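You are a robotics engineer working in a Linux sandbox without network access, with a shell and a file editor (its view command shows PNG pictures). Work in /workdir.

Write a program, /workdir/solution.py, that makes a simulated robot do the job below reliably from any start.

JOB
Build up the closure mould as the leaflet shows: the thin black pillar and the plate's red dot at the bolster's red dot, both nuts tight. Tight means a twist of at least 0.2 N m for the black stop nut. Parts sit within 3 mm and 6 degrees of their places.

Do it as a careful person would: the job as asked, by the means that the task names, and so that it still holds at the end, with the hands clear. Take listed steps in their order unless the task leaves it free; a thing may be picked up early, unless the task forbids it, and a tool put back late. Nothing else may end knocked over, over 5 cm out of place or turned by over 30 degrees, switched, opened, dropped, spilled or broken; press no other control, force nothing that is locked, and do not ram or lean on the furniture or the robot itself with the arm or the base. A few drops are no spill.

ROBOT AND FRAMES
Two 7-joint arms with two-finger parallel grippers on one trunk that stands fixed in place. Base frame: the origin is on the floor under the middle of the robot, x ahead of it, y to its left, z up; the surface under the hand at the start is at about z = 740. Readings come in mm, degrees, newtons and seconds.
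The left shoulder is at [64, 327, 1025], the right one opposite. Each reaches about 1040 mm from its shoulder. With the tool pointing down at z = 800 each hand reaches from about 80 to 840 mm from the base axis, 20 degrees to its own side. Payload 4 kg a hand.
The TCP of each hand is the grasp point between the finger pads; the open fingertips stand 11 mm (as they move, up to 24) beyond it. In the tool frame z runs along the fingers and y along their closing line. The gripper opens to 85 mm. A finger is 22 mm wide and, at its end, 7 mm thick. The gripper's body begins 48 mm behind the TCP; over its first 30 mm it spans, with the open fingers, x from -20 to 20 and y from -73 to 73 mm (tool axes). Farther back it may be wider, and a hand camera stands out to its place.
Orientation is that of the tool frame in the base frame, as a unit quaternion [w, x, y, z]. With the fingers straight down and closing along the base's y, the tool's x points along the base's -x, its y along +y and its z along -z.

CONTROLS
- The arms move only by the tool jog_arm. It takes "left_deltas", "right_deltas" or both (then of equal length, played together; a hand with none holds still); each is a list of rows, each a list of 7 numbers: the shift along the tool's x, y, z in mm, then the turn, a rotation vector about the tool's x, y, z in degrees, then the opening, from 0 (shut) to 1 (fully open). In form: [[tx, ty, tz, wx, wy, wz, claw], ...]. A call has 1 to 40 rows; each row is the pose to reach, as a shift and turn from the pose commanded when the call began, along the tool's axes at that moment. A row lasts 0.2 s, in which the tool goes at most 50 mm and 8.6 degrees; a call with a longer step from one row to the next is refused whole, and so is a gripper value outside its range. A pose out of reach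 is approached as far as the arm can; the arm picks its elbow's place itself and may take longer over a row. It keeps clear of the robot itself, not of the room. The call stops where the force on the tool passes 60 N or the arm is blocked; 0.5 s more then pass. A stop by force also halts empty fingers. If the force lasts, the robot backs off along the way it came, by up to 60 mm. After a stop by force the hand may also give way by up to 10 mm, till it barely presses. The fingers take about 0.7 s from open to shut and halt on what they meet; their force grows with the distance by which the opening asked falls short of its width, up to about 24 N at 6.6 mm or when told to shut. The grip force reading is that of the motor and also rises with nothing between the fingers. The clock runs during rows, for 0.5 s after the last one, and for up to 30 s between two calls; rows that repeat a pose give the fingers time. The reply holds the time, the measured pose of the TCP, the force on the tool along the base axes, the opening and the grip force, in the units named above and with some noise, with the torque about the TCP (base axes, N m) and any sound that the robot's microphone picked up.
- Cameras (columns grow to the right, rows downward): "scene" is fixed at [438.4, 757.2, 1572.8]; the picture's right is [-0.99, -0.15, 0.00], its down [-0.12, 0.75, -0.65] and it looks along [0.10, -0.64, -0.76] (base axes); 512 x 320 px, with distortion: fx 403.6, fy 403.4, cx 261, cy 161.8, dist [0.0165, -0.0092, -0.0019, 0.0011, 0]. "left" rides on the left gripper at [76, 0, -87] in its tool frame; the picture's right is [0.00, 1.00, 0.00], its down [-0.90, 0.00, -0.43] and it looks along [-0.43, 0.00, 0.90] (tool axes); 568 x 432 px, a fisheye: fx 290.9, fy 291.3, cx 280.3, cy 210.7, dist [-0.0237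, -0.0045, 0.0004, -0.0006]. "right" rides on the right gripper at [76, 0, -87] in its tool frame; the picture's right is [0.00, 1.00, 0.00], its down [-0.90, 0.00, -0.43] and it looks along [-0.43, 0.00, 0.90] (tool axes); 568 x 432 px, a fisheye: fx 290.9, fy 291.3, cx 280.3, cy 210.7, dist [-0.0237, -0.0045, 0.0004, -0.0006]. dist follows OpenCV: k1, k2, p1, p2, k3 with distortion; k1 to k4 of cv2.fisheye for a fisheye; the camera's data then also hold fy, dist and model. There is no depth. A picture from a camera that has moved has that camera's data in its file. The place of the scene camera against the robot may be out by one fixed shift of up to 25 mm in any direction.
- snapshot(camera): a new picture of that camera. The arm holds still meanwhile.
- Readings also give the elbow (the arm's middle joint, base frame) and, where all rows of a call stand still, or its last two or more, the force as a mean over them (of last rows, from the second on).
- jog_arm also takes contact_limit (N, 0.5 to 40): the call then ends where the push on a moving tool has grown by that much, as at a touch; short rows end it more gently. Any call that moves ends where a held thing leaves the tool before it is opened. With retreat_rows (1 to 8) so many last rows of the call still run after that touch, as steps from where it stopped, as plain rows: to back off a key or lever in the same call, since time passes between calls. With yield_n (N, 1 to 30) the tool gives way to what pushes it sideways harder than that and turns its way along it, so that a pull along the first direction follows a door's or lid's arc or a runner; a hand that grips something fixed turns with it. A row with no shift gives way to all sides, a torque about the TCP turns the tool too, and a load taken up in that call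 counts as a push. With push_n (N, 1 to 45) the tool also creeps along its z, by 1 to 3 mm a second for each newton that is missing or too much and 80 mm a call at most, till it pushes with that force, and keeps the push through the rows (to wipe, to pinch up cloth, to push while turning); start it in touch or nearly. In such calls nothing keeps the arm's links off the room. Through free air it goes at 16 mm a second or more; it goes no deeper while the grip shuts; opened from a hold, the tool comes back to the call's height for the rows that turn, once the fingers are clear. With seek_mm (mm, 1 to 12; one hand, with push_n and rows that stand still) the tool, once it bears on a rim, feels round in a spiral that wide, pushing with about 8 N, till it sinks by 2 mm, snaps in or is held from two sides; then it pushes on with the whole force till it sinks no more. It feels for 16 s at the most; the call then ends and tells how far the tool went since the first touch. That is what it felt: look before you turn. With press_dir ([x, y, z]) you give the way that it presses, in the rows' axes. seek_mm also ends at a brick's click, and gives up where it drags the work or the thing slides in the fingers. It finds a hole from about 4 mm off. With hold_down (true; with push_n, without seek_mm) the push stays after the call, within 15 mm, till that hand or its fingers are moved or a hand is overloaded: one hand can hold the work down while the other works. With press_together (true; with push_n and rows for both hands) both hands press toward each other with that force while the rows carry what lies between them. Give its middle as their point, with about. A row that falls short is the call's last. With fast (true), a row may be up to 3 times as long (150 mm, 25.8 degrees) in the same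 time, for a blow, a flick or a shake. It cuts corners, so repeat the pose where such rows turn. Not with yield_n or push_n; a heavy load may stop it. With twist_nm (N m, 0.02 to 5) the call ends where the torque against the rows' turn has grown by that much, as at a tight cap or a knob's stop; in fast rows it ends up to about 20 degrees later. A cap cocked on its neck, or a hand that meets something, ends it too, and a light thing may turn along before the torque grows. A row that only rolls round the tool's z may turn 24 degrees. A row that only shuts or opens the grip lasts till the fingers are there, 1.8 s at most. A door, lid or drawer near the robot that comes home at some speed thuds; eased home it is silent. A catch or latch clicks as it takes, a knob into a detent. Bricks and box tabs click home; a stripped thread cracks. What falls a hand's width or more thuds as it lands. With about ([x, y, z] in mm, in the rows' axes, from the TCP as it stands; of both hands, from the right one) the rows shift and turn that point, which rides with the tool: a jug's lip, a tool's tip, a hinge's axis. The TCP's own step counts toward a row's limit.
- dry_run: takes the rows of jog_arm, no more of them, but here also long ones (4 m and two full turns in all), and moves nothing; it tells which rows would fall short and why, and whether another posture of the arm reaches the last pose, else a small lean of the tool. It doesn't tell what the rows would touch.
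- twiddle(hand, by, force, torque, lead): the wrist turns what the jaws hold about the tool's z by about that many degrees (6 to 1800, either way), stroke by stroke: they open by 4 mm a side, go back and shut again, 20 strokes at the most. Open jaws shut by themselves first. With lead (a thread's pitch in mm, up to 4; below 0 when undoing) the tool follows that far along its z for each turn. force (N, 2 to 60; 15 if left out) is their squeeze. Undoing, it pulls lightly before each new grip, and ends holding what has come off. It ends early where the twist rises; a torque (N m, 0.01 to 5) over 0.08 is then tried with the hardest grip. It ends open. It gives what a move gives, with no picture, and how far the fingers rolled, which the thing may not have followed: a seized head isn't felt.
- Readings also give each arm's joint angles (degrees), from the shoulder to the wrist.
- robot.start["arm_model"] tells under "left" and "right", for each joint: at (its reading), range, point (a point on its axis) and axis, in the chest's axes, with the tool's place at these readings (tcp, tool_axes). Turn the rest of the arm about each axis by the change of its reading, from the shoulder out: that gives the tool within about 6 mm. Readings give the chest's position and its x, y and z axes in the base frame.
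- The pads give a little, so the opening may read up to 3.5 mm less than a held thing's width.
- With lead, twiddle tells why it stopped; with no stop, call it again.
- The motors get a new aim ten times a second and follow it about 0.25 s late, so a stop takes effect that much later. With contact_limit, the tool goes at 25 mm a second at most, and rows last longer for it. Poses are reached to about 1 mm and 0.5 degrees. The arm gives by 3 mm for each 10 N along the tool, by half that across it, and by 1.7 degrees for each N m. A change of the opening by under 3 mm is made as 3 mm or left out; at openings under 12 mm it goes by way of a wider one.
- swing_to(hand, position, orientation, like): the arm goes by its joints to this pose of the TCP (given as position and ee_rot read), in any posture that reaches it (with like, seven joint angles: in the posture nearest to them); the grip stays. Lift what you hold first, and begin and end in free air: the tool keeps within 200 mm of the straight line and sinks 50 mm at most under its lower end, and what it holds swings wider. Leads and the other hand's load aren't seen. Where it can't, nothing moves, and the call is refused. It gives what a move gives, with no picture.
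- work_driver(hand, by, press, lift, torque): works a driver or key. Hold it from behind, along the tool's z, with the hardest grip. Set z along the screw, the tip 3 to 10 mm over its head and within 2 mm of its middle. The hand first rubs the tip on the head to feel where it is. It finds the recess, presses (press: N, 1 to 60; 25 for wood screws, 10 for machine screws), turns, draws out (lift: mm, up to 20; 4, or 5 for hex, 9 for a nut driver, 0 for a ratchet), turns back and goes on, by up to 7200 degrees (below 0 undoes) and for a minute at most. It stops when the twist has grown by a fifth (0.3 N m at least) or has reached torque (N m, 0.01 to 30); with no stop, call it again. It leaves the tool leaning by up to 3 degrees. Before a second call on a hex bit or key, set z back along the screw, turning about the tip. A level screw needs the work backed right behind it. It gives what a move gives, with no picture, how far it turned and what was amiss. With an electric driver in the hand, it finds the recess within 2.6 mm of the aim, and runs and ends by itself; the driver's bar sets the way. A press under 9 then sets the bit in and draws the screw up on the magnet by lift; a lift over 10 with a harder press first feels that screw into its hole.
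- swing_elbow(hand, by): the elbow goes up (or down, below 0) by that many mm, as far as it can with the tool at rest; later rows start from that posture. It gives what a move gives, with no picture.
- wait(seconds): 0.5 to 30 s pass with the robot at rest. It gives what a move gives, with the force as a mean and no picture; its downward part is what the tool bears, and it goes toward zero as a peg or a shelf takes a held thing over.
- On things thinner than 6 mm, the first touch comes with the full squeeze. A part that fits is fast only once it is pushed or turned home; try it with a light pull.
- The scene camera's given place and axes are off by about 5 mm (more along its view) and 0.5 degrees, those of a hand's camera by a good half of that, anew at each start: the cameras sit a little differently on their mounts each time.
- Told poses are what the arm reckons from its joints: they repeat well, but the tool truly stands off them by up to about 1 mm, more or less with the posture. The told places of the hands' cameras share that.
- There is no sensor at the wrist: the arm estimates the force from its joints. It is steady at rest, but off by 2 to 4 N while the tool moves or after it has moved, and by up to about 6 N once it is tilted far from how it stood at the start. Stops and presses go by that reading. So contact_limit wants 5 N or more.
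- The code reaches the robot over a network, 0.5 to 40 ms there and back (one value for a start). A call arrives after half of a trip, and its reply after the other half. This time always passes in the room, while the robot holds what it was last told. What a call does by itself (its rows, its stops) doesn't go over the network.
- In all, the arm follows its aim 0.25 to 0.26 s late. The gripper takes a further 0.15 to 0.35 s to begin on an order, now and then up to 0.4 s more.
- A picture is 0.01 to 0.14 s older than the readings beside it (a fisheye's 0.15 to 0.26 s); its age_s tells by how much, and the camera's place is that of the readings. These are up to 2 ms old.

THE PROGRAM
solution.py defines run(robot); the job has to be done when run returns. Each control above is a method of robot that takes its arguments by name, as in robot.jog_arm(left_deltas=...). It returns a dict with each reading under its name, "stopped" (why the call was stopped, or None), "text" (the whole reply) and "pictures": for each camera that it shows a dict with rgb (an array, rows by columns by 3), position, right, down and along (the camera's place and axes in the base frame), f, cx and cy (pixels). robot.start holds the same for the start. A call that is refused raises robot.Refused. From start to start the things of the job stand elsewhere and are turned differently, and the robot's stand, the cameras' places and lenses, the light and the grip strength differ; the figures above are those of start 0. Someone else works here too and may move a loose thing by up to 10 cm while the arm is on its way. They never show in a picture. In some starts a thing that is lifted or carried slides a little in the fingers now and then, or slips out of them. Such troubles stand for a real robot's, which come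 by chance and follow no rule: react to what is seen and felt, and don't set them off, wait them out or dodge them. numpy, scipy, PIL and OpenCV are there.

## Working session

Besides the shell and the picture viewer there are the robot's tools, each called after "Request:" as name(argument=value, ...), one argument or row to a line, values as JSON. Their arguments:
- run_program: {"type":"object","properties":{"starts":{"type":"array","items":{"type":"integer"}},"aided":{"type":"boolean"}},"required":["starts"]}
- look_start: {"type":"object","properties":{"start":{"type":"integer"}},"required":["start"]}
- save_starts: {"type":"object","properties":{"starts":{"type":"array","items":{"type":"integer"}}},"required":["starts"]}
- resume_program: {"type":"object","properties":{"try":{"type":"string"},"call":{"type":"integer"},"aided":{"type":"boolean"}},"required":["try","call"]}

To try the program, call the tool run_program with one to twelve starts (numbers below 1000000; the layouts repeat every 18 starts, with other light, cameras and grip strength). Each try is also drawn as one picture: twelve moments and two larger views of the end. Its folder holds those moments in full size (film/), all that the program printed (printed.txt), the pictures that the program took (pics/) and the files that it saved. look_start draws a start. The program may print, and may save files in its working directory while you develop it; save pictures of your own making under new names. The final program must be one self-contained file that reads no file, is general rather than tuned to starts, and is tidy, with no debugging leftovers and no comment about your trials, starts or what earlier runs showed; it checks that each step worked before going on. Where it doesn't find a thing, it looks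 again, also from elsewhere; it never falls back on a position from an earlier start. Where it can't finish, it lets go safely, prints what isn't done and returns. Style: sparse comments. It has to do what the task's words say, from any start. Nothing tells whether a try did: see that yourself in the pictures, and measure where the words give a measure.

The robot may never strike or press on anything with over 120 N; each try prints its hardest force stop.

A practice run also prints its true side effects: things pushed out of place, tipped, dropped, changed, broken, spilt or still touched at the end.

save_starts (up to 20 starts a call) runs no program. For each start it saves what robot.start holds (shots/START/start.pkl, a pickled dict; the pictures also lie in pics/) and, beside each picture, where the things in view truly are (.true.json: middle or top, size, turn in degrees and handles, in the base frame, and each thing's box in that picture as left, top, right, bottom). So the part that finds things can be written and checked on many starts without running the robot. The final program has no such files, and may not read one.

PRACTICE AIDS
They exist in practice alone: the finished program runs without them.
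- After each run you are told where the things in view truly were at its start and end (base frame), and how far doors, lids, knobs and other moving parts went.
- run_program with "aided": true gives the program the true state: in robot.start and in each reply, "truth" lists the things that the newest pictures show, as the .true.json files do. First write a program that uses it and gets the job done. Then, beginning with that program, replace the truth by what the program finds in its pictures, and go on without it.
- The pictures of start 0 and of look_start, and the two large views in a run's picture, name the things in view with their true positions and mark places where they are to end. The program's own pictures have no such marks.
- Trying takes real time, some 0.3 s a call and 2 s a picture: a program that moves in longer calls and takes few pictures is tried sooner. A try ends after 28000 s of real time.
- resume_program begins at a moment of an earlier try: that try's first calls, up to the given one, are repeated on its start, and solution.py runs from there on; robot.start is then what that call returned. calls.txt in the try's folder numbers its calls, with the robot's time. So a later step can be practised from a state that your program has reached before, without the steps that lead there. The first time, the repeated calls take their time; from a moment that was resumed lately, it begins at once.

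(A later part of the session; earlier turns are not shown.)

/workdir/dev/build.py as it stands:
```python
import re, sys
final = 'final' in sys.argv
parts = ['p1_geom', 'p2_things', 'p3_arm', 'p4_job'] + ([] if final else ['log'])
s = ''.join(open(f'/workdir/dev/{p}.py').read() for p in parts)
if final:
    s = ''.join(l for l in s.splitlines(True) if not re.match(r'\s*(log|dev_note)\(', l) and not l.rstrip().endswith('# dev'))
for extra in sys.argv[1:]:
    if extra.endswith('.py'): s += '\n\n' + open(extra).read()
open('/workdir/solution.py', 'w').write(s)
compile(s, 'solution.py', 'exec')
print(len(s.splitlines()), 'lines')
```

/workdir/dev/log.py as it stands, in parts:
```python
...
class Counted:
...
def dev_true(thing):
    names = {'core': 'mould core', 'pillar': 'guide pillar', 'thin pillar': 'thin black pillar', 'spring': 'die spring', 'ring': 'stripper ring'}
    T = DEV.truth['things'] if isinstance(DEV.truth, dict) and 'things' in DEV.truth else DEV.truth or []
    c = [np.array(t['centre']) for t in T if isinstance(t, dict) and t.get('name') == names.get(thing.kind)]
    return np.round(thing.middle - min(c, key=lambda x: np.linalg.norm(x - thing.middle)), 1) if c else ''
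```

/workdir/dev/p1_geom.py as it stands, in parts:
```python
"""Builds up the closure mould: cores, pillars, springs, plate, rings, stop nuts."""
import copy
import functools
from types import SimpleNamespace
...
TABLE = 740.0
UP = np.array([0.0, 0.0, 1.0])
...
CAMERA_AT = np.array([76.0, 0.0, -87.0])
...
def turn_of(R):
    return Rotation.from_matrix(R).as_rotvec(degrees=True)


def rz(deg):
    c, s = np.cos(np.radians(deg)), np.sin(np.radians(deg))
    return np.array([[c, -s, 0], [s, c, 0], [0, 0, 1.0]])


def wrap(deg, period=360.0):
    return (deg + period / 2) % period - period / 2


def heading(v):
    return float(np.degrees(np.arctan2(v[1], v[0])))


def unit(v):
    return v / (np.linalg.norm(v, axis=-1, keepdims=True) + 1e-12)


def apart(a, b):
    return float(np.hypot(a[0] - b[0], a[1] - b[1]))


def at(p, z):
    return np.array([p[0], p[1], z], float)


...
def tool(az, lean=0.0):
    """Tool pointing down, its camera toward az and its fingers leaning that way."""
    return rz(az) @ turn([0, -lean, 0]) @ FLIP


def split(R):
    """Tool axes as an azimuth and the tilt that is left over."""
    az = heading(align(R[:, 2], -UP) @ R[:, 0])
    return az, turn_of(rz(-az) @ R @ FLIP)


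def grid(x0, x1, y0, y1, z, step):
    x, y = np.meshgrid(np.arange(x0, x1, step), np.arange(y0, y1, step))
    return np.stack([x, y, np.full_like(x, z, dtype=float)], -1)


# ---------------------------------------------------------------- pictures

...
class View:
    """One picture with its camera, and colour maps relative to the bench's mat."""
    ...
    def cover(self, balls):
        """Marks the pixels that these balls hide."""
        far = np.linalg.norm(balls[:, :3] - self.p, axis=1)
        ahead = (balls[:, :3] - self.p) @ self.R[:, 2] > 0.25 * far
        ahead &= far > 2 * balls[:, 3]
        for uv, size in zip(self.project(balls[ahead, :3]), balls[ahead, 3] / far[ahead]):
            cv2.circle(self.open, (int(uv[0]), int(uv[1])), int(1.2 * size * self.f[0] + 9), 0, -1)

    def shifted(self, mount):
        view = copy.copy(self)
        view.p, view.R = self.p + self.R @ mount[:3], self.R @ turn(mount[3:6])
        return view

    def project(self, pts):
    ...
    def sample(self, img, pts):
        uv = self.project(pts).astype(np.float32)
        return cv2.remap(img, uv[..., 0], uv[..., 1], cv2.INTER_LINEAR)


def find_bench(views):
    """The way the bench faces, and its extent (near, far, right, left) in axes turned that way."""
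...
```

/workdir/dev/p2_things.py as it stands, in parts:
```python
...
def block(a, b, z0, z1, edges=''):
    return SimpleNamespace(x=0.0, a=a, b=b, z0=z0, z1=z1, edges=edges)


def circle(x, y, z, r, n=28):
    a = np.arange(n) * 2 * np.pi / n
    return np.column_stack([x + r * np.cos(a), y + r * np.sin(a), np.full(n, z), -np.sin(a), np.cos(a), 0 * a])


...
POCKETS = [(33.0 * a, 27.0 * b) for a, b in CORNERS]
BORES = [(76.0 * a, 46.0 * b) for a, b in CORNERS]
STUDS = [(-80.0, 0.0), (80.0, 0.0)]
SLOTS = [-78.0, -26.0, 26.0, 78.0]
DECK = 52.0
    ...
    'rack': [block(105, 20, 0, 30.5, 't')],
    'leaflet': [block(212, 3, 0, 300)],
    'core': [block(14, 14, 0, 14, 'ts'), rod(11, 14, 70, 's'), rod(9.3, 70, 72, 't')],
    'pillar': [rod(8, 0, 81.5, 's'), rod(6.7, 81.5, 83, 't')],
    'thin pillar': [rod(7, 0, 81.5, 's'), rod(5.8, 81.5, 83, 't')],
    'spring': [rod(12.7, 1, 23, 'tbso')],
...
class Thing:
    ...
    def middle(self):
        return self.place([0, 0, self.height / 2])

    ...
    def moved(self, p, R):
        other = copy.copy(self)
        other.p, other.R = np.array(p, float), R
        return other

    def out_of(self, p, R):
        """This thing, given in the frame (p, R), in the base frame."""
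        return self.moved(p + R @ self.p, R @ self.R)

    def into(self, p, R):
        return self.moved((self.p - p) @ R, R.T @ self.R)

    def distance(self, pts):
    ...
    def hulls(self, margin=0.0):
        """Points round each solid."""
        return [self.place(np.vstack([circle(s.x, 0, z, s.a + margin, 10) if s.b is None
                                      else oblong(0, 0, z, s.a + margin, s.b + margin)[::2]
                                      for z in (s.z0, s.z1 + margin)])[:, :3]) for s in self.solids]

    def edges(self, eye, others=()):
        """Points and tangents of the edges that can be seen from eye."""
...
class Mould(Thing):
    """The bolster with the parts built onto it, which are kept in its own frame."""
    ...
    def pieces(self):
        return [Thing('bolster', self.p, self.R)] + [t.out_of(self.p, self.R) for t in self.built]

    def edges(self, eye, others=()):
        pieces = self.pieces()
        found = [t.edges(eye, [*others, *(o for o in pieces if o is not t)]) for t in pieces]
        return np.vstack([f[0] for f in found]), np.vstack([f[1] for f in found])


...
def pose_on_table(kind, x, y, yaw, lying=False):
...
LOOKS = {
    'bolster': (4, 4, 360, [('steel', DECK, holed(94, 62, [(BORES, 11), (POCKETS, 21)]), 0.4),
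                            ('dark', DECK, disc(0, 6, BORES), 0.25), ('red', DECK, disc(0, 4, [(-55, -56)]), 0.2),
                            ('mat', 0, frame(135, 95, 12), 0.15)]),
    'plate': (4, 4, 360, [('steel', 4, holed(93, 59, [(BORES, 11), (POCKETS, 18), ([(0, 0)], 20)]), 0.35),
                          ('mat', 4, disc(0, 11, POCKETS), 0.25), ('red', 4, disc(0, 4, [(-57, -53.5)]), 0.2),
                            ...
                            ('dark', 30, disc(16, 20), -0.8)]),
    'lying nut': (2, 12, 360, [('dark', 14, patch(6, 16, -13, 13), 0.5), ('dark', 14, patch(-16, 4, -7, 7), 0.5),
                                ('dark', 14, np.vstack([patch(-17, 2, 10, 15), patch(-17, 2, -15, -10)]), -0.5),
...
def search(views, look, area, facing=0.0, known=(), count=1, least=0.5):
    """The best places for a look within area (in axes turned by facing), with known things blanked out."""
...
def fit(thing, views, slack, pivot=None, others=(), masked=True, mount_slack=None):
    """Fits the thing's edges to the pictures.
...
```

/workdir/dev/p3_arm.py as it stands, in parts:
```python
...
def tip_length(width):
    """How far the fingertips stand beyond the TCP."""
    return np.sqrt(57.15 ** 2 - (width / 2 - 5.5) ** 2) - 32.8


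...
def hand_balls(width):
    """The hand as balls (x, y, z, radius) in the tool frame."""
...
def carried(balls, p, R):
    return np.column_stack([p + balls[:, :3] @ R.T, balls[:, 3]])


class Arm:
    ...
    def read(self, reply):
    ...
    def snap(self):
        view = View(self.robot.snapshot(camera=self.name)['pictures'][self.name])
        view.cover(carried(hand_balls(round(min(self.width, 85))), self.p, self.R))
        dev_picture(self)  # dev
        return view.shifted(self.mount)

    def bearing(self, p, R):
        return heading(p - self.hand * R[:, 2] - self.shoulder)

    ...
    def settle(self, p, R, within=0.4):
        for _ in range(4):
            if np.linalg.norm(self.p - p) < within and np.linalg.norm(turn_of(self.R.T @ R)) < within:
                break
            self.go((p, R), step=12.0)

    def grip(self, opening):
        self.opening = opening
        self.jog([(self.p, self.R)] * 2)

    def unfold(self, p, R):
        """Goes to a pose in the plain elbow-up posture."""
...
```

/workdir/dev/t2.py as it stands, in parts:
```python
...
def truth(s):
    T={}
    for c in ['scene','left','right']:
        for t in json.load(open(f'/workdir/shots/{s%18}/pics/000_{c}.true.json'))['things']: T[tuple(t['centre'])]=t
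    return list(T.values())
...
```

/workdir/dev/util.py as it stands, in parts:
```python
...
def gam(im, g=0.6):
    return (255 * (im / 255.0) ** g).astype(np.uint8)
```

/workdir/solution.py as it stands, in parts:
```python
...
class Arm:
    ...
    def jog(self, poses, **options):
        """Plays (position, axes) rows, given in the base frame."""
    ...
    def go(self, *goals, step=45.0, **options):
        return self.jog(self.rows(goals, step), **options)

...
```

```bash
cd /workdir/dev; python - <<'E'
s=open('p2_things.py').read()
s=s.replace("""    'leaflet': [block(212, 3, 0, 300)],
""","""    'leaflet': [block(212, 3, 0, 300)],
    'finger': [block(11, 7, 0, 60)],
""")
open('p2_things.py','w').write(s)
E
cat > p4_job.py <<'E'


# ---------------------------------------------------------------- planning

# Width between the pads, height of the fingertips, depth of the hold behind them, highest hold.
GRIPS = {'core': (22, 44, 12, 62), 'pillar': (16, 58, 11, 75), 'thin pillar': (14, 58, 11, 75),
         'spring': (26, 7, 8, 17), 'plate': (19, 17, 10, 31), 'ring': (35, 7.5, 4, 14), 'nut': (28, 20, 4, 25)}
SYMMETRY = {'core': 90, 'plate': 360}
LEANS = [0, 12, -12, 24, -24, 36, -36, 45, -45, 54, -54, 66, -66, 90, -90]

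# The leaflet's order: part, place on the bolster, height over its deck, length of the way in.
STEPS = ([('core', xy, -14, 14) for xy in POCKETS]
         + [('pillar', xy, -30, 30) for xy in BORES[1:]] + [('thin pillar', BORES[0], -30, 30)]
         + [('spring', xy, 0, 53) for xy in BORES] + [('plate', (0, 0), 25, 33)]
         + [('ring', xy, 23, 35) for xy in POCKETS] + [('nut', xy, 29, 14) for xy in STUDS])


class Astray(Exception):
    """A part is not where it was thought to be."""


class Stuck(Exception):
    """The job cannot go on."""


def hand_for(held, goal):
    """The tool pose that brings a held thing to goal."""
    R = goal.R @ held.R.T
    return goal.p - R @ held.p, R


def gaps(balls, things):
    found = [(balls[:, 2] - balls[:, 3]).min() - TABLE]
    for thing in things:
        near = balls[np.linalg.norm(balls[:, :3] - thing.middle, axis=1) - balls[:, 3] < thing.size + 30]
        if len(near):
            found.append((thing.distance(near[:, :3]) - near[:, 3]).min())
    return np.array(found)


def pose_cost(arm, p, R, opening, things):
    if R[2, 2] > -0.48 or abs(R[2, 1]) > 0.1:
        return np.inf
    strain = max(arm.strain(p, R), arm.strain(p + 110 * UP, R))
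    if strain > 1:
        return np.inf
    room = gaps(carried(hand_balls(opening), p, R), things)
    if room.min() < 0.5:
        return np.inf
    roll = wrap(split(R)[0] - arm.bearing(p, R))
    return strain ** 2 + 2 * (np.maximum(1 - room / 10, 0) ** 2).sum() + 4 * (1 + R[2, 2]) + (roll / 200) ** 2


def grasp(part, spin, lean):
    width, tip, hold, highest = GRIPS[part.kind]
    R = part.R @ tool(spin, lean)
    height = tip + hold * np.cos(np.radians(lean)) + 11 * abs(np.sin(np.radians(lean)))
    end = part.place([0, 0, min(height, highest)]) + hold * R[:, 2]
    end[2] = max(end[2], TABLE + 2.5 + 11 * abs(R[2, 0]))
    return end - tip_length(width) * R[:, 2], R


def plan(arms, part, goal, things, leans=LEANS):
    """The easiest way for one arm to take part to goal in one grasp, or None."""
    width, period = GRIPS[part.kind][0], SYMMETRY.get(part.kind, 15)
    best = None
    for lean in leans:
        if best and part.upright and best.cost < abs(lean) / 12:
            break
        for arm in arms:
            picks = {}
            for spin in range(0, 360, 15):
                p, R = grasp(part, spin, lean)
                cost = pose_cost(arm, p, R, width + 12, things) + part.upright * abs(lean) / 24
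                if cost < picks.get(spin % period, [np.inf])[0]:
                    picks[spin % period] = cost, part.into(p, R)
            for first, held in picks.values():
                for spin in range(0, 360, period):
                    end = goal.moved(goal.p, goal.R @ rz(spin))
                    cost = first + pose_cost(arm, *hand_for(held, end), width + 8, things)
                    if cost < (best.cost if best else np.inf):
                        best = SimpleNamespace(cost=cost, arm=arm, part=part, held=held, goal=end, final=False)
    return best


# ---------------------------------------------------------------- the job

class Job:
    def __init__(self, robot):
        self.arms = [Arm(robot, 'left'), Arm(robot, 'right')]
        self.facing, self.bench = find_bench([View(pic) for pic in robot.start['pictures'].values()])
        self.mould = self.leaflet = self.rack = self.busy = None
        self.loose = []
        self.steps = list(STEPS)

    def things(self, but=None):
        fixed = [t for t in (self.leaflet, self.rack) if t] + (self.mould.pieces() if self.mould else [])
        return [t for t in fixed + self.loose if t is not but]

    # ------------------------------------------------------------ getting about

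    def parking(self, arm):
        az = arm.side * 55 + 0.5 * self.facing
        return at(arm.shoulder, 1080) + 430 * rz(az)[:, 0], tool(az)

    def route(self, arm, p, R):
        """Rows up, across and down that keep hand and load clear of everything."""
        body, things = arm.body(), self.things()
        step = 40.0 if arm.held is None else 30.0
        best = None
        for rise, bulge in sorted(itertools.product((0, 25, 50, 80, 120, 170, 240), (0, -70, 70, -150, 150)),
                                  key=lambda c: c[0] + abs(c[1])):
            z = min(arm.p[2], p[2]) + rise
            legs = [(at(arm.p, max(z, arm.p[2])), arm.R), (at(p, max(z, p[2])), R)]
            climb = len(arm.rows(legs[:1], step)) - 1
            if bulge:
                across = arm.rows(legs, step)[climb:]
                q, S = across[len(across) // 2]
                legs.insert(1, (q + bulge * unit(at(q - arm.shoulder, 0)), S))
            across = arm.rows(legs, step)[climb:]
            strain = max(arm.strain(q, S) for q, S in across)
            room = min(gaps(carried(body, q, S), things).min() for q, S in across)
            fault = max(strain - 1.05, 0) + max(22 - room, 0) / 8
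            if best is None or fault < best[0] - 0.02:
                best = fault, legs, (rise, bulge, strain, room)
            if fault == 0:
                break
        log('  route', np.array(best[2]))
        rows = arm.rows(best[1] + [(p, R)], step)
        return rows + rows[-1:] * 2

    def travel(self, arm, p, R):
        if self.busy not in (None, arm):
            self.travel(self.busy, *self.parking(self.busy))
        self.busy = arm
        for _ in range(3):
            arm.jog(self.route(arm, p, R))
            self.check_grip(arm)
            if np.linalg.norm(arm.p - p) < 8 and np.linalg.norm(turn_of(arm.R.T @ R)) < 4:
                return
            log('  off the route', arm.stopped)
            arm.go((at(arm.p, max(arm.p[2], 1080)), arm.R))
            arm.unfold(*self.parking(arm))
        raise Stuck('the %s arm does not get to its place' % arm.name)

    # ------------------------------------------------------------ looking

    def look_down_on(self, spot):
        options = []
        for arm, lean, aside in itertools.product(self.arms, (25, 12, 0), (0, 40, -40, 80, -80)):
            R, out = tool(self.facing + aside, lean), unit(at(spot - arm.shoulder, 0))
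            for shift in (0, -40, 40, -80, 80, -130, 130, -200, -300):
                p = at(spot, 1120) + shift * out - R @ CAMERA_AT
                if arm.strain(p, R) < 0.75:
                    cost = abs(shift) / 50 - lean / 30 + abs(aside) / 100 + apart(spot, arm.shoulder) / 150
                    options.append((cost, arm, p, R))
                    break
        return min(options, key=lambda o: o[0])[1:]

    def sweep(self, offset):
        near, _, right, left = self.bench
        sides = np.linspace(max(right + 150, -520), min(left - 150, 520), 5) + offset
        spots = [(near + 40 + offset, y) for y in sides] + [(near + 290 + offset, y) for y in sides[::-1]]
        poses = [self.look_down_on(rz(self.facing) @ [x, y, 0]) for x, y in spots]
        views = []
        for arm in self.arms:
            mine = [(p, R) for owner, p, R in poses if owner is arm]
            while mine:
                mine.sort(key=lambda pose: apart(pose[0], arm.p))
                arm.opening = 85.0
                self.travel(arm, *mine.pop(0))
                views.append(arm.snap())
        return views

    def find(self, views, look, known, count=1, least=0.5):
        area = self.bench + [8, -8, 8, -8]
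        area[1] = min(area[1], area[0] + 600)
        return search(views, look, area, self.facing, known, count, least)

    def refine(self, thing, views, others, slack=4.0):
        spin = {'plate': 2, 'rack': 2, 'bolster': 2, 'core': 6}.get(thing.kind, 0 if thing.upright else 6)
        lean = 0.5 * ('pillar' in thing.kind)
        return fit(thing, views, [slack, slack, 0.3, lean, lean, spin], others=others)[0]

    def take_stock(self, views):
        """Finds what stands on the bench; returns the kinds of which too few were seen."""
        if self.mould is None:
            self.facing, self.bench = find_bench(views)
            found = self.find(views, 'bolster', [], least=0.6)
            if not found:
                return ['bolster']
            self.mould = Mould(found[0])
        self.loose, self.rack = [], None
        self.leaflet = self.leaflet or next(iter(self.find(views, 'leaflet', self.things(), least=0.7)), None)
        wanted = collections.Counter(step[0] for step in self.steps)
        if wanted['plate']:
            self.loose += self.find(views, 'plate', self.things(), least=0.6)
        for rack in self.find(views, 'rack', self.things(), least=0.55):
            self.rack = self.refine(rack, views, [])
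            self.loose += self.racked(views, wanted)
        for kind in ('spring', 'ring', 'core', 'nut'):
            look = 'lying nut' if kind == 'nut' else kind
            found = [self.refine(t, self.nearest(views, t), self.things())
                     for t in self.find(views, look, self.things(), wanted[kind] + 3, 0.4)]
            found.sort(key=lambda t: -t.score)
            log('  found', kind, *['%.2f/%.2f(%.0f,%.0f)' % (t.score, t.share, *t.middle[:2]) for t in found])
            self.loose += found[:wanted[kind]]
        dev_note('stock', *self.things())
        return list(wanted - collections.Counter(t.kind for t in self.loose))

    @staticmethod
    def nearest(views, thing, count=2):
        showing = [v for v in views if v.sample(v.open, thing.middle[None, None])[0, 0] > 0.5]
        return sorted(showing or views, key=lambda v: apart(v.p, thing.middle))[:count]

    def racked(self, views, wanted):
        found = []
        for x in SLOTS:
            pillar = Thing('pillar', self.rack.place([x, 0, 6]))
            pts = pillar.place([[[0, 0, z] for z in range(45, 84, 4)]])
            dark = np.mean([v.sample(v.maps['dark'], pts).mean() for v in self.nearest(views, pillar, 3)])
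            found.append((dark, pillar))
        found.sort(key=lambda f: -f[0])
        log('  rack', np.array([f[0] for f in found]))
        return [Thing('thin pillar', found[0][1].p)] + [f[1] for f in found[1:]]

    def survey(self):
        views = []
        for offset in (0, 70):
            views += self.sweep(offset)
            missing = self.take_stock(views)
            if self.steps[0][0] not in missing and 'bolster' not in missing:
                return
        raise Stuck('cannot find a ' + ', a '.join(missing))

    def calibrate(self, arm, thing):
        """Finds the camera's place on the hand from views of one thing with the hand rolled."""
        centre = thing.place([0, 0, thing.solids[0].z1])
        for lean in (0, 10, 20, 30):
            R = tool(heading(centre - arm.shoulder), lean)
            p = centre - (130 + lean) * R[:, 2]
            poses = [(p, R @ rz(roll)) for roll in (-95, 0, 95)]
            if all(arm.strain(q, S) < 0.9 and gaps(carried(hand_balls(85), q, S), self.things()).min() > 20
                   for q, S in poses):
                break
        else:
            return None
        arm.opening, arm.mount, views = 85.0, np.zeros(6), []
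        for pose in poses:
            self.travel(arm, *pose)
            views.append(arm.snap())
        for slack in (5, 2):
            thing, arm.mount = fit(thing, views, [slack, slack, 0.2, 0, 0, slack / 2], mount_slack=[2, 2, 2, 0.4, 0.4, 0.4])
        log('calibrated', arm.name, arm.mount, thing.p, thing.yaw, thing.share)
        return thing

    # ------------------------------------------------------------ choosing the next move

    def free_spots(self, part):
        near, _, right, left = self.bench
        pts = grid(near + 70, near + 330, right + 90, left - 90, TABLE, 20).reshape(-1, 3) @ rz(self.facing).T
        room = np.min([t.distance(pts) for t in self.things(part)], 0) - part.size
        cost = np.linalg.norm(pts - (part.p + self.mould.p) / 2, axis=1) - 4 * np.minimum(room, 80)
        spots = []
        for k in np.argsort(cost):
            if room[k] > 25 and all(apart(pts[k], s) > 70 for s in spots):
                spots.append(pts[k])
        return spots[:12]

    def choose(self, kind, goal):
        """A move that takes a part to goal, or else to a place on the bench from which that can be done."""
        parts = sorted((t for t in self.loose if t.kind == kind), key=lambda t: (not t.upright, apart(t.p, goal.p)))
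        leans = [0] if kind == 'nut' else LEANS
        moves = [m for part in parts if (m := plan(self.arms, part, goal, self.things(part), leans))]
        if moves:
            move = min(moves, key=lambda m: m.cost + 0.3 * (m.arm is not self.busy))
            move.final = True
            return move
        for part in parts:
            things, spots = self.things(part), self.free_spots(part)
            stands = [pose_on_table(kind, x, y, goal.yaw) for x, y, _ in spots]
            stands = [s for s in stands if plan(self.arms, s, goal, things, leans)][:4]
            moves = [m for stand in stands if (m := plan(self.arms, part, stand, things))]
            if moves and min(m.cost for m in moves) < 5.5:
                return min(moves, key=lambda m: m.cost)
            for (x, y, _), yaw in itertools.product(spots[:4] * (not part.upright), range(0, 360, 30)):
                lying = pose_on_table(kind, x, y, yaw, lying=True)
                then = stands and plan(self.arms, lying, stands[0], things)
                if then and then.cost < 5 and (move := plan(self.arms, part, lying, things, [90, -90, 66, -66])):
                    return move
            if moves:
                return min(moves, key=lambda m: m.cost)
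        raise Stuck('no way to take a %s to its place' % kind)

    # ------------------------------------------------------------ handling

    def check_grip(self, arm):
        if arm.held and arm.width < GRIPS[arm.held.kind][0] - 6:
            arm.held = None
            raise Astray('a part slipped out of the fingers')

    def locate(self, part, view):
        """The part as a close view shows it, at its place or moved from there."""
        others = self.things(part)
        seen = self.refine(part, [view], others, 3.0)
        log('  seen', part.kind, seen.middle - part.middle, seen.share, 'true err', dev_true(seen))
        if seen.share > 0.4:
            return seen
        look = part.kind if part.upright else 'lying ' + part.kind
        x, y, _ = part.middle
        for found in search([view], look, (x - 130, x + 130, y - 130, y + 130), 0, others, 2) if look in LOOKS else []:
            seen = self.refine(found, [view], others, 2.0)
            log('  searched', part.kind, seen.middle - part.middle, seen.score, seen.share)
            if seen.share > 0.35:
                return seen
        raise Astray('the %s is not where it was' % part.kind)

    def pick(self, move):
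        """Looks at the part from close by and lifts it; False if it has to be planned anew."""
        arm, part = move.arm, move.part
        width = GRIPS[part.kind][0]
        p, R = hand_for(move.held, part)
        above = at(p, np.vstack(part.hulls())[:, 2].max() + 75)
        while gaps(carried(hand_balls(width + 30), above, R), self.things()).min() < 22:
            above[2] += 5
        arm.opening = width + 30
        self.travel(arm, above, R)
        seen = self.locate(part, arm.snap())
        dev_note('seen', seen)
        self.loose[self.loose.index(part)] = seen
        if apart(seen.middle, part.middle) > 12 or np.linalg.norm(turn_of(part.R.T @ seen.R)) > 15:
            return False
        if seen.upright:
            seen = seen.moved(seen.middle - seen.height / 2 * UP, rz(seen.yaw))
        p, R = hand_for(move.held, seen)
        arm.opening = width + 12
        arm.go((p + (above[2] - p[2] - 25) * UP, R), step=12.0, rest=2)
        if not arm.go((p, R), step=5.0, contact_limit=9):
            arm.go((above, R))
            raise Astray('something is in the way of the fingers')
        arm.settle(p, R, 0.7)
        arm.grip(0.0)
        if abs(arm.width - width + 1) > 3.5:
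            arm.grip(width + 12)
            arm.go((above, R))
            raise Astray('the fingers did not close on the %s' % part.kind)
        self.loose = [t for t in self.loose if apart(t.middle, seen.middle) > 5]
        held = seen.into(arm.p, arm.R)
        arm.held = held.moved(held.p * [1, 0, 1], held.R)
        arm.go((arm.p + 50 * UP, R), step=10.0, rest=0)
        self.check_grip(arm)
        return True

    def inspect_load(self, arm, view):
        """Measures how the part sits in the fingers."""
        load, half = arm.load(), arm.width / 2 + 7.5
        tip = tip_length(arm.width)
        fingers = [Thing('finger', [0, y, tip - 60]).out_of(arm.p, arm.R) for y in (-half, half)]
        axes = np.column_stack([unit(np.cross(arm.R[:, 1], load.R[:, 2])), arm.R[:, 1], load.R[:, 2]])
        pivot = arm.p + (tip - GRIPS[load.kind][2]) * arm.R[:, 2], axes
        spin = 1.5 * (load.kind in SYMMETRY)
        seen = fit(load, [view], [1.0, 0.4, 1.0, 0.3, 1.0, spin], pivot, fingers, masked=False)[0]
        log('  in hand', load.kind, (seen.middle - load.middle) @ axes, turn_of(seen.R @ load.R.T) @ axes, seen.share, 'true err', dev_true(seen))
        dev_note('hand', load, seen)
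        if seen.share > 0.3:
            arm.held = seen.into(arm.p, arm.R)

    def release(self, arm, rise):
        part, arm.held = arm.load(), None
        arm.grip(GRIPS[part.kind][0] + 8)
        arm.go((arm.p + rise * UP, arm.R), step=15.0, rest=2)
        return part

    def set_down(self, arm, goal):
        p, R = hand_for(arm.held, goal)
        self.travel(arm, p + 45 * UP, R)
        self.inspect_load(arm, arm.snap())
        p, R = hand_for(arm.held, goal)
        arm.go((p + 8 * UP, R), step=12.0)
        arm.go((p - 3 * UP, R), step=1.2, contact_limit=5)
        self.check_grip(arm)
        part = self.release(arm, 55)
        self.loose.append(goal.moved(at(part.p, goal.p[2]), goal.R))

    def insert(self, arm, goal, entry):
        place = goal.into(self.mould.p, self.mould.R)
        p, R = hand_for(arm.held, goal)
        self.travel(arm, p + (entry + 24) * UP, R)
        view = arm.snap()
        self.inspect_load(arm, view)
        mould = fit(self.mould, [view], [1, 1, 0.5, 0, 0, 0.3], others=[arm.load()])[0]
        log('  mould', mould.p - self.mould.p, mould.yaw - self.mould.yaw, mould.share)
        dev_note('mould', mould)
        goal = place.out_of(mould.p, mould.R)
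        p, R = hand_for(arm.held, goal)
        arm.go((p + (entry + 5) * UP, R), step=10.0)
        arm.settle(p + (entry + 5) * UP, R)
        arm.go((p - 10 * UP, R), step=3.0, contact_limit=12)
        short = arm.load().p[2] - goal.p[2]
        log('  short by', short)
        if short > 8 and goal.kind != 'nut':
            arm.jog([(arm.p, arm.R)] * 3, push_n=12, seek_mm=4)
            log('  seek', arm.reply['text'][-400:])
            arm.go((at(arm.p, p[2] - 10), arm.R), step=3.0, contact_limit=12)
            log('  short by', arm.load().p[2] - goal.p[2])
        self.check_grip(arm)
        if goal.kind == 'nut':
            for _ in range(4):
                arm.read(arm.robot.twiddle(hand=arm.name, by=720, force=15, torque=0.35, lead=1.25))
                log('  twiddled', arm.p, arm.width, arm.stopped, arm.joints)
                if arm.stopped:
                    break
        self.release(arm, entry + 45)
        view = arm.snap()
        seen = fit(goal, [view], [1, 1, 3, 1, 1, 2 * (goal.kind in SYMMETRY)], others=mould.pieces())[0]
        log('  placed', goal.kind, seen.p - goal.p, turn_of(seen.R @ goal.R.T), seen.share, 'true err', dev_true(goal))
        dev_note('placed', goal, seen)
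        self.mould.built.append(place)
        return True

    def step(self, kind, xy, z, entry):
        for _ in range(8):
            goal = Thing(kind, [*xy, DECK + z]).out_of(self.mould.p, self.mould.R)
            try:
                move = self.choose(kind, goal)
                log('MOVE', kind, move.arm.name, move.part.middle, 'to', move.goal.p, 'cost', move.cost, 'final', move.final, 'pick', *split(hand_for(move.held, move.part)[1]), 'put', *split(hand_for(move.held, move.goal)[1]))
                if not self.pick(move):
                    continue
                if not move.final:
                    self.set_down(move.arm, move.goal)
                elif self.insert(move.arm, move.goal, entry):
                    return
            except Astray as trouble:
                print('Looking again: %s.' % trouble)
                log('ASTRAY', trouble)
                raise Stuck('dev')  # dev
                self.survey()
        raise Stuck('a %s does not go into its place' % kind)

    def work(self):
        for arm in self.arms:
            arm.unfold(*self.parking(arm))
        self.survey()
        for arm in sorted(self.arms, key=lambda a: a is not self.busy):
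            self.mould = self.calibrate(arm, self.mould) or self.mould
        while self.steps:
            self.step(*self.steps[0])
            self.steps.pop(0)


def run(robot):
    robot = Counted(robot)  # dev
    job = Job(robot)
    try:
        job.work()
    except Stuck as reason:
        print('Not done: %s.' % reason)
E
sed -i 's/^import copy$/import collections\nimport copy/; s/^import functools$/import functools\nimport itertools/' p1_geom.py
cat > dv.py <<'E'
from util import *
import time, os
for _f in ('p1_geom','p2_things','p3_arm','p4_job','log'): exec(compile(open(f'/workdir/dev/{_f}.py').read(),_f,'exec'))
np.set_printoptions(suppress=True,precision=2,linewidth=200)
VERBOSE=True
def log(*a):
    if VERBOSE: print(*[np.round(x, 2) if isinstance(x, (np.ndarray, float, np.floating)) else x for x in a])
def dev_note(*a): pass
def truth(s):
    T={}
    for c in ['scene','left','right']:
        for t in json.load(open(f'/workdir/shots/{s%18}/pics/000_{c}.true.json'))['things']: T[tuple(t['centre'])]=t
    return list(T.values())
CAMR=np.array([[0,1,0],[-.9026,0,-.4305],[-.4305,0,.9026]]).T
def load(f,width=None):
    v=View(dict(json.load(open(f[:-4]+'.json')),rgb=cv2.imread(f)[...,::-1])); v.name=f
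    v.toolR=v.R@CAMR.T; v.tcp=v.p-v.toolR@CAMERA_AT
    if width is not None: v.cover(carried(hand_balls(round(min(width,85))),v.tcp,v.toolR))
    return v
def rundir(r): return glob.glob(f'/workdir/runs/{r}*')[0]
def files(r): return [f for f in sorted(glob.glob(f'{rundir(r)}/pics/*.png')) if 'scene' not in f and '/000_' not in f]
def unpickle(f):
    out=[]
    with open(f,'rb') as h:
        while True:
            try: out.append(pickle.load(h))
            except EOFError: return out
class Run:
    def __init__(s,r):
        s.d=rundir(r); s.pics={p[0]:p for p in unpickle(s.d+'/pictures.pkl')}
        s.notes=[(c,tag,[Thing(*t) for t in ts]) for c,tag,ts in unpickle(s.d+'/notes.pkl')] if os.path.exists(s.d+'/notes.pkl') else []
        s.files={int(os.path.basename(f).split('_')[0]):f for f in files(r)}
    def view(s,c):
        _,name,p,R,w,m,held,T=s.pics[c]
        v=load(s.files[c],w).shifted(m); v.tcp,v.toolR,v.width,v.arm=p,R,w,name; v.held=held and Thing(*held); v.truth=T
        return v
class Fake:
    Refused=RuntimeError
    def __init__(s,k): s.start=pickle.load(open(f'/workdir/shots/{k%18}/start.pkl','rb'))
def draw(v,things,k=3,crop=None,others=(),g=1):
    im=cv2.resize(gam(v.rgb[...,::-1],g),None,fx=k,fy=k,interpolation=cv2.INTER_CUBIC)
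    for t,col in zip(things,[(0,0,255),(0,255,255),(255,0,255)]*20):
        P,_=t.edges(v.p,others)
        for q in v.project(P): cv2.circle(im,(int(round((q[0]+.5)*k-.5)),int(round((q[1]+.5)*k-.5))),1 if k>2.5 else 0,col,-1)
    if crop:
        c=(v.project(things[0].middle)*k).astype(int); h=int(crop*k)
        im=cv2.copyMakeBorder(im,h,h,h,h,0); c=np.clip(c,0,[im.shape[1]-2*h,im.shape[0]-2*h]); im=im[c[1]:c[1]+2*h,c[0]:c[0]+2*h].copy()
    return im
E
cat > t6.py <<'E'
from dv import *
for k in range(18):
    j=Job(Fake(k)); print(k,j.facing,j.bench.round())
for s in (0,2,3,9,11,16):
    w=float(open(f'/workdir/runs/006_start{s}/log.txt').readlines()[3].split("['")[0].split()[-1])
    vs=[load(f,w) for f in files(f'006_start{s}')]
    j=Job(Fake(s)); t0=time.time(); print('START',s,j.take_stock(vs),j.facing,j.bench.round(),round(time.time()-t0,1))
    pickle.dump([(t.kind,t.p,t.R) for t in j.things()]+[(j.facing,j.bench)],open(f'world{s}.pkl','wb'))
E
python t6.py
```

```text
0 0.0 [ 448. 1192. -600.  712.]
1 0.0 [ 440. 1168. -688.  616.]
2 -1.0 [ 498. 1259. -658.  665.]
3 -45.0 [ 498. 1267. -722.  611.]
4 0.0 [ 344. 1080. -632.  672.]
5 0.0 [ 344. 1088. -632.  680.]
6 0.0 [ 400. 1144. -600.  720.]
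7 0.0 [ 504. 1264. -632.  760.]
8 0.0 [ 408. 1136. -632.  696.]
9 44.0 [ 544. 1278. -766.  525.]
10 0.0 [ 400. 1128. -576.  720.]
11 0.0 [ 352. 1104. -728.  600.]
12 0.0 [ 400. 1152. -568.  752.]
13 0.0 [ 400. 1160. -736.  584.]
14 0.0 [ 352. 1128. -624.  704.]
15 0.0 [ 496. 1272. -656.  664.]
16 0.0 [ 392. 1152. -736.  568.]
17 0.0 [ 448. 1200. -736.  608.]
  rack [0.63 0.   0.   0.  ]
  found spring 0.90/0.70(542,-182) 0.87/0.60(546,-19) 0.85/0.50(501,-136) 0.85/0.60(680,-108)
  found ring 0.97/0.48(604,-358) 0.94/0.58(606,-168) 0.92/0.50(584,-104) 0.85/0.40(472,-54)
  found core 0.74/0.52(520,424) 0.64/0.36(734,37) 0.60/0.53(632,243) 0.57/0.20(924,-146) 0.56/0.11(939,248) 0.56/0.46(493,123) 0.55/0.18(643,-26)
  found nut 0.69/0.57(621,399) 0.64/0.61(574,228) 0.56/0.44(577,119) 0.51/0.00(583,42) 0.51/0.49(577,141)
START 0 [] 0.0 [ 448. 1096. -584.  728.] 12.3
  rack [0.72 0.   0.   0.  ]
  found spring 0.90/0.52(674,-465) 0.85/0.46(594,-184) 0.84/0.65(550,-26) 0.72/0.65(971,-233)
  found ring 0.95/0.64(618,-402) 0.94/0.62(623,-320) 0.93/0.48(643,-252) 0.87/0.40(578,-236)
  found core 0.76/0.47(635,159) 0.71/0.43(804,49) 0.71/0.34(606,18) 0.65/0.54(574,437) 0.58/0.02(944,258) 0.55/0.10(692,-322) 0.52/0.19(981,-123)
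  found nut 0.81/0.79(634,330) 0.73/0.41(554,122) 0.58/0.24(625,-28) 0.57/0.00(632,-54) 0.55/0.33(623,-86)
START 2 [] -1.0 [ 497. 1129. -664.  626.] 12.2
  rack [0.8  0.07 0.   0.  ]
  found spring 0.94/0.64(172,-684) 0.93/0.89(238,-631) 0.93/0.66(162,-869) 0.90/0.67(374,-447)
  found ring 0.97/0.76(134,-739) 0.96/0.75(106,-667) 0.95/0.84(313,-580) 0.89/0.51(293,-476)
  found core 0.73/0.72(467,-378) 0.72/0.56(688,-88) 0.71/0.63(661,-521) 0.70/0.50(587,-579) 0.61/0.22(542,-809) 0.57/0.17(856,-527) 0.52/0.09(271,-746)
  found nut 0.80/0.64(607,-277) 0.70/0.46(679,-218) 0.56/0.37(475,-410) 0.47/0.33(414,-472) 0.44/0.11(385,-496)
START 3 [] -45.0 [ 498. 1143. -679.  622.] 12.2
  rack [0.78 0.   0.   0.  ]
  found spring 0.89/0.51(710,310) 0.89/0.39(753,243) 0.88/0.35(765,93) 0.87/0.64(768,394)
  found ring 0.94/0.60(815,70) 0.92/0.61(585,268) 0.92/0.39(704,156) 0.86/0.56(868,238)
  found core 0.79/0.65(501,548) 0.73/0.48(758,489) 0.66/0.58(296,620) 0.52/0.04(643,815) 0.50/0.23(545,484) 0.45/0.53(307,515) 0.40/0.03(616,832)
  found nut 0.74/0.72(445,512) 0.69/0.53(279,564) 0.54/0.36(285,544) 0.46/0.25(531,433) 0.41/0.30(544,414)
START 9 [] 45.0 [ 554. 1188. -775.  515.] 12.1
  rack [0.85 0.   0.   0.  ]
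  found spring 0.90/0.58(491,-428) 0.89/0.59(424,-313) 0.85/0.56(652,-81) 0.84/0.44(647,-16)
  found ring 0.93/0.60(499,-304) 0.87/0.73(424,-256) 0.74/0.52(395,-67) 0.74/0.87(610,-268)
  found core 0.78/0.58(538,315) 0.67/0.70(453,415) 0.62/0.78(755,265) 0.60/0.50(799,211) 0.58/0.12(817,-193) 0.57/0.51(424,-139) 0.49/0.18(728,202)
  found nut 0.80/0.78(493,204) 0.69/0.50(411,64) 0.44/0.39(498,183)
START 11 [] 0.0 [ 344. 1008. -728.  568.] 12.2
  rack [0.88 0.02 0.   0.  ]
  found spring 0.91/0.75(445,-371) 0.91/0.63(663,-212) 0.91/0.84(682,-296) 0.90/0.84(566,-282)
  found ring 0.96/0.82(473,-514) 0.92/0.67(501,-138) 0.88/0.64(430,-178) 0.87/0.76(462,-36)
  found core 0.83/0.64(584,372) 0.80/0.49(559,219) 0.59/0.62(439,-110) 0.44/0.08(422,235) 0.44/0.34(851,102) 0.44/0.07(423,-236) 0.42/0.08(421,106)
  found nut 0.78/0.72(460,44) 0.77/0.59(505,156) 0.61/0.19(529,-113) 0.56/0.24(525,-61) 0.53/0.25(525,-25)
START 16 [] -1.0 [ 402. 1043. -717.  583.] 12.4
```

```bash
cd /workdir/dev; sed -i 's/found.sort(key=lambda t: -t.score)/found.sort(key=lambda t: -t.score - 0.7 * t.share)/' p4_job.py
python t6.py | grep START
cat > t7.py <<'E'
from dv import *
import sys
for s in map(int,sys.argv[1:]):
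    W=pickle.load(open(f'world{s}.pkl','rb')); j=Job(Fake(s)); j.facing,j.bench=W.pop()
    for t in [Thing(*w) for w in W]:
        if t.kind=='bolster': j.mould=Mould(t)
        elif t.kind in('rack','leaflet'): setattr(j,t.kind,t)
        else: j.loose.append(t)
    out=[];T0=time.time()
    for kind,xy,z,entry in j.steps:
        for _ in range(4):
            goal=Thing(kind,[*xy,DECK+z]).out_of(j.mould.p,j.mould.R)
            try: m=j.choose(kind,goal)
            except Stuck as e: out.append('STUCK '+kind); break
            j.busy=m.arm
            R=hand_for(m.held,m.part)[1]; S=hand_for(m.held,m.goal)[1]
            out.append(f"{kind[:2]}{m.arm.name[0].upper()}{m.cost:.1f}"+(f"/{-split(R)[1][1]:.0f},{-split(S)[1][1]:.0f}" if min(-R[2,2],-S[2,2])<.999 else '')+('' if m.final else '>'))
            j.loose.remove(m.part)
            if m.final: j.mould.built.append(m.goal.into(j.mould.p,j.mould.R)); break
            j.loose.append(m.goal)
    print(s,*out,round(time.time()-T0))
E
python t7.py 0 2 3 9 11 16
```

```text
START 0 [] 0.0 [ 448. 1096. -584.  728.] 12.4
START 2 [] -1.0 [ 497. 1129. -664.  626.] 12.4
START 3 [] -45.0 [ 498. 1143. -679.  622.] 13.0
START 9 [] 45.0 [ 554. 1188. -775.  515.] 12.6
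START 11 [] 0.0 [ 344. 1008. -728.  568.] 12.5
START 16 [] -1.0 [ 402. 1043. -717.  583.] 12.3
0 coL0.0 coL0.1 coL0.7 coL0.9/12,12 piL0.3 piL0.7/12,12 piL0.7/12,12 thL0.5 spL0.2 spL0.5 spL1.2/12,12 spR0.2 plR1.8/12,12 riL1.1 riL1.6 riL1.9/12,12 riR1.5 nuL0.9> nuL4.5/-36,54> nuL0.0 nuL3.6/36,-54> nuL0.9 3
2 coL0.7/12,12 coL1.2/12,12 coL1.8/24,24 coR0.9 piL1.1/12,12 piL2.3/24,24 piL1.1/12,12 thL0.8 spL0.2 spL1.7/12,12 spR1.3/12,12 spR6.4/45,45 plR1.2/12,12 riR1.9/12,12 riR2.3/12,12 riR2.1/12,12 riR1.4 STUCK nut nuR3.5/36,-54> nuR0.7 3
3 coR0.0 coR0.0 coR0.1 coR0.5 piR0.0 piR0.0 piR0.5 thR0.0 spR0.3 spR0.9 spR0.9/-12,-12 spR2.9/-12,-12 plR0.4 riR1.5 riR1.8/-12,-12 riR1.9/-12,-12 riR2.0/-12,-12 nuR4.5/36,-54> nuR0.5 nuR3.6/36,-54> nuR0.1 3
9 coL0.0 coL0.2 coL0.7/12,12 coL0.9 piL0.0 piL0.1 piL0.0 thL0.0 spL0.2 spL1.0/12,12 spL1.2/12,12 spL1.5/12,12 plL5.3/45,45> plL0.4 riL1.1 riL1.3 riL3.9/24,24 riL3.7/24,24 nuL0.7> nuL4.1/-36,54> nuL0.0 nuR4.6/54,-36> nuL0.4 3
11 coL0.0 coL0.1 coL0.8/12,12 STUCK core piL0.0 piL0.8/12,12 piL0.2 thL0.0 spR0.3 spR0.2 spR0.4 spR0.9 plR0.1 riR1.2 riR1.3 riR1.4 riL1.7 nuR0.2> nuL3.8/-36,54> nuL0.0 nuR3.3/36,-54> nuR0.0 5
16 coL0.0 coR0.0 coL0.9/12,12 STUCK core piL0.5 piL1.8/24,24 piL0.7/12,12 thL0.0 spR0.3 spR0.4 spR0.5 spR0.7 plR0.2 riR1.3 riR1.1 riR1.3 riR1.5 nuR3.3/-36,54> nuL0.0 nuL4.5/-36,54> nuR0.0 4
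```

```bash
cd /workdir/dev; python build.py
```

```text
1162 lines
```

Request:
run_program(
  starts=[5],
  aided=true,
)

```text
start 5: the program ran to its end; ended at 311 s after 148 calls; force stops 0; side effects: none; picture: runs/007_start5/film.png
truly, at the start (base frame, mm): thin black pillar middle [669.0, 187.0, 787.0], turned -92.0 degrees; die spring middle [677.0, -92.0, 752.0], turned 88.0 degrees; guide pillar middle [668.0, 135.0, 787.0], turned -92.0 degrees; die spring middle [504.0, -199.0, 752.0], turned -78.0 degrees; guide pillar middle [672.0, 291.0, 787.0], turned -92.0 degrees; die spring middle [371.0, -153.0, 752.0], turned -128.0 degrees; guide pillar middle [670.0, 239.0, 787.0], turned -92.0 degrees; die spring middle [655.0, -159.0, 752.0], turned 2.0 degrees; mould core middle [628.0, 372.0, 776.0], turned -174.0 degrees; stripper ring middle [588.0, -223.0, 748.0], turned -72.0 degrees; mould core middle [401.0, 108.0, 776.0], turned 55.0 degrees; stripper ring middle [437.0, -155.0, 748.0], turned 39.0 degrees; mould core middle [557.0, 198.0, 776.0], turned 44.0 degrees; stripper ring middle [424.0, 18.0, 748.0], turned -111.0 degrees; mould core middle [689.0, 31.0, 776.0], turned 167.0 degrees; stripper ring middle [424.0, -243.0, 748.0], turned -33.0 degrees
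truly, at the end (base frame, mm): thin black pillar middle [669.0, 187.0, 787.0], turned -92.0 degrees; die spring middle [677.0, -92.0, 752.0], turned 88.0 degrees; guide pillar middle [668.0, 134.0, 787.0], turned -94.0 degrees; die spring middle [504.0, -199.0, 752.0], turned -78.0 degrees; guide pillar middle [586.0, 96.0, 808.0], turned -121.0 degrees; die spring middle [371.0, -153.0, 752.0], turned -128.0 degrees; guide pillar middle [586.0, -56.0, 808.0], turned -107.0 degrees; die spring middle [655.0, -159.0, 752.0], turned 2.0 degrees; mould core middle [567.0, 53.0, 812.0], turned 180.0 degrees; stripper ring middle [588.0, -223.0, 748.0], turned -72.0 degrees; mould core middle [567.0, -13.0, 812.0], turned 0.0 degrees; stripper ring middle [437.0, -155.0, 748.0], turned 39.0 degrees; mould core middle [513.0, 53.0, 812.0], turned 1.0 degrees; stripper ring middle [424.0, 18.0, 748.0], turned -111.0 degrees; mould core middle [513.0, -13.0, 812.0], turned -180.0 degrees; stripper ring middle [424.0, -243.0, 748.0], turned -33.0 degrees
Looking again: a part slipped out of the fingers.
Not done: dev.
```

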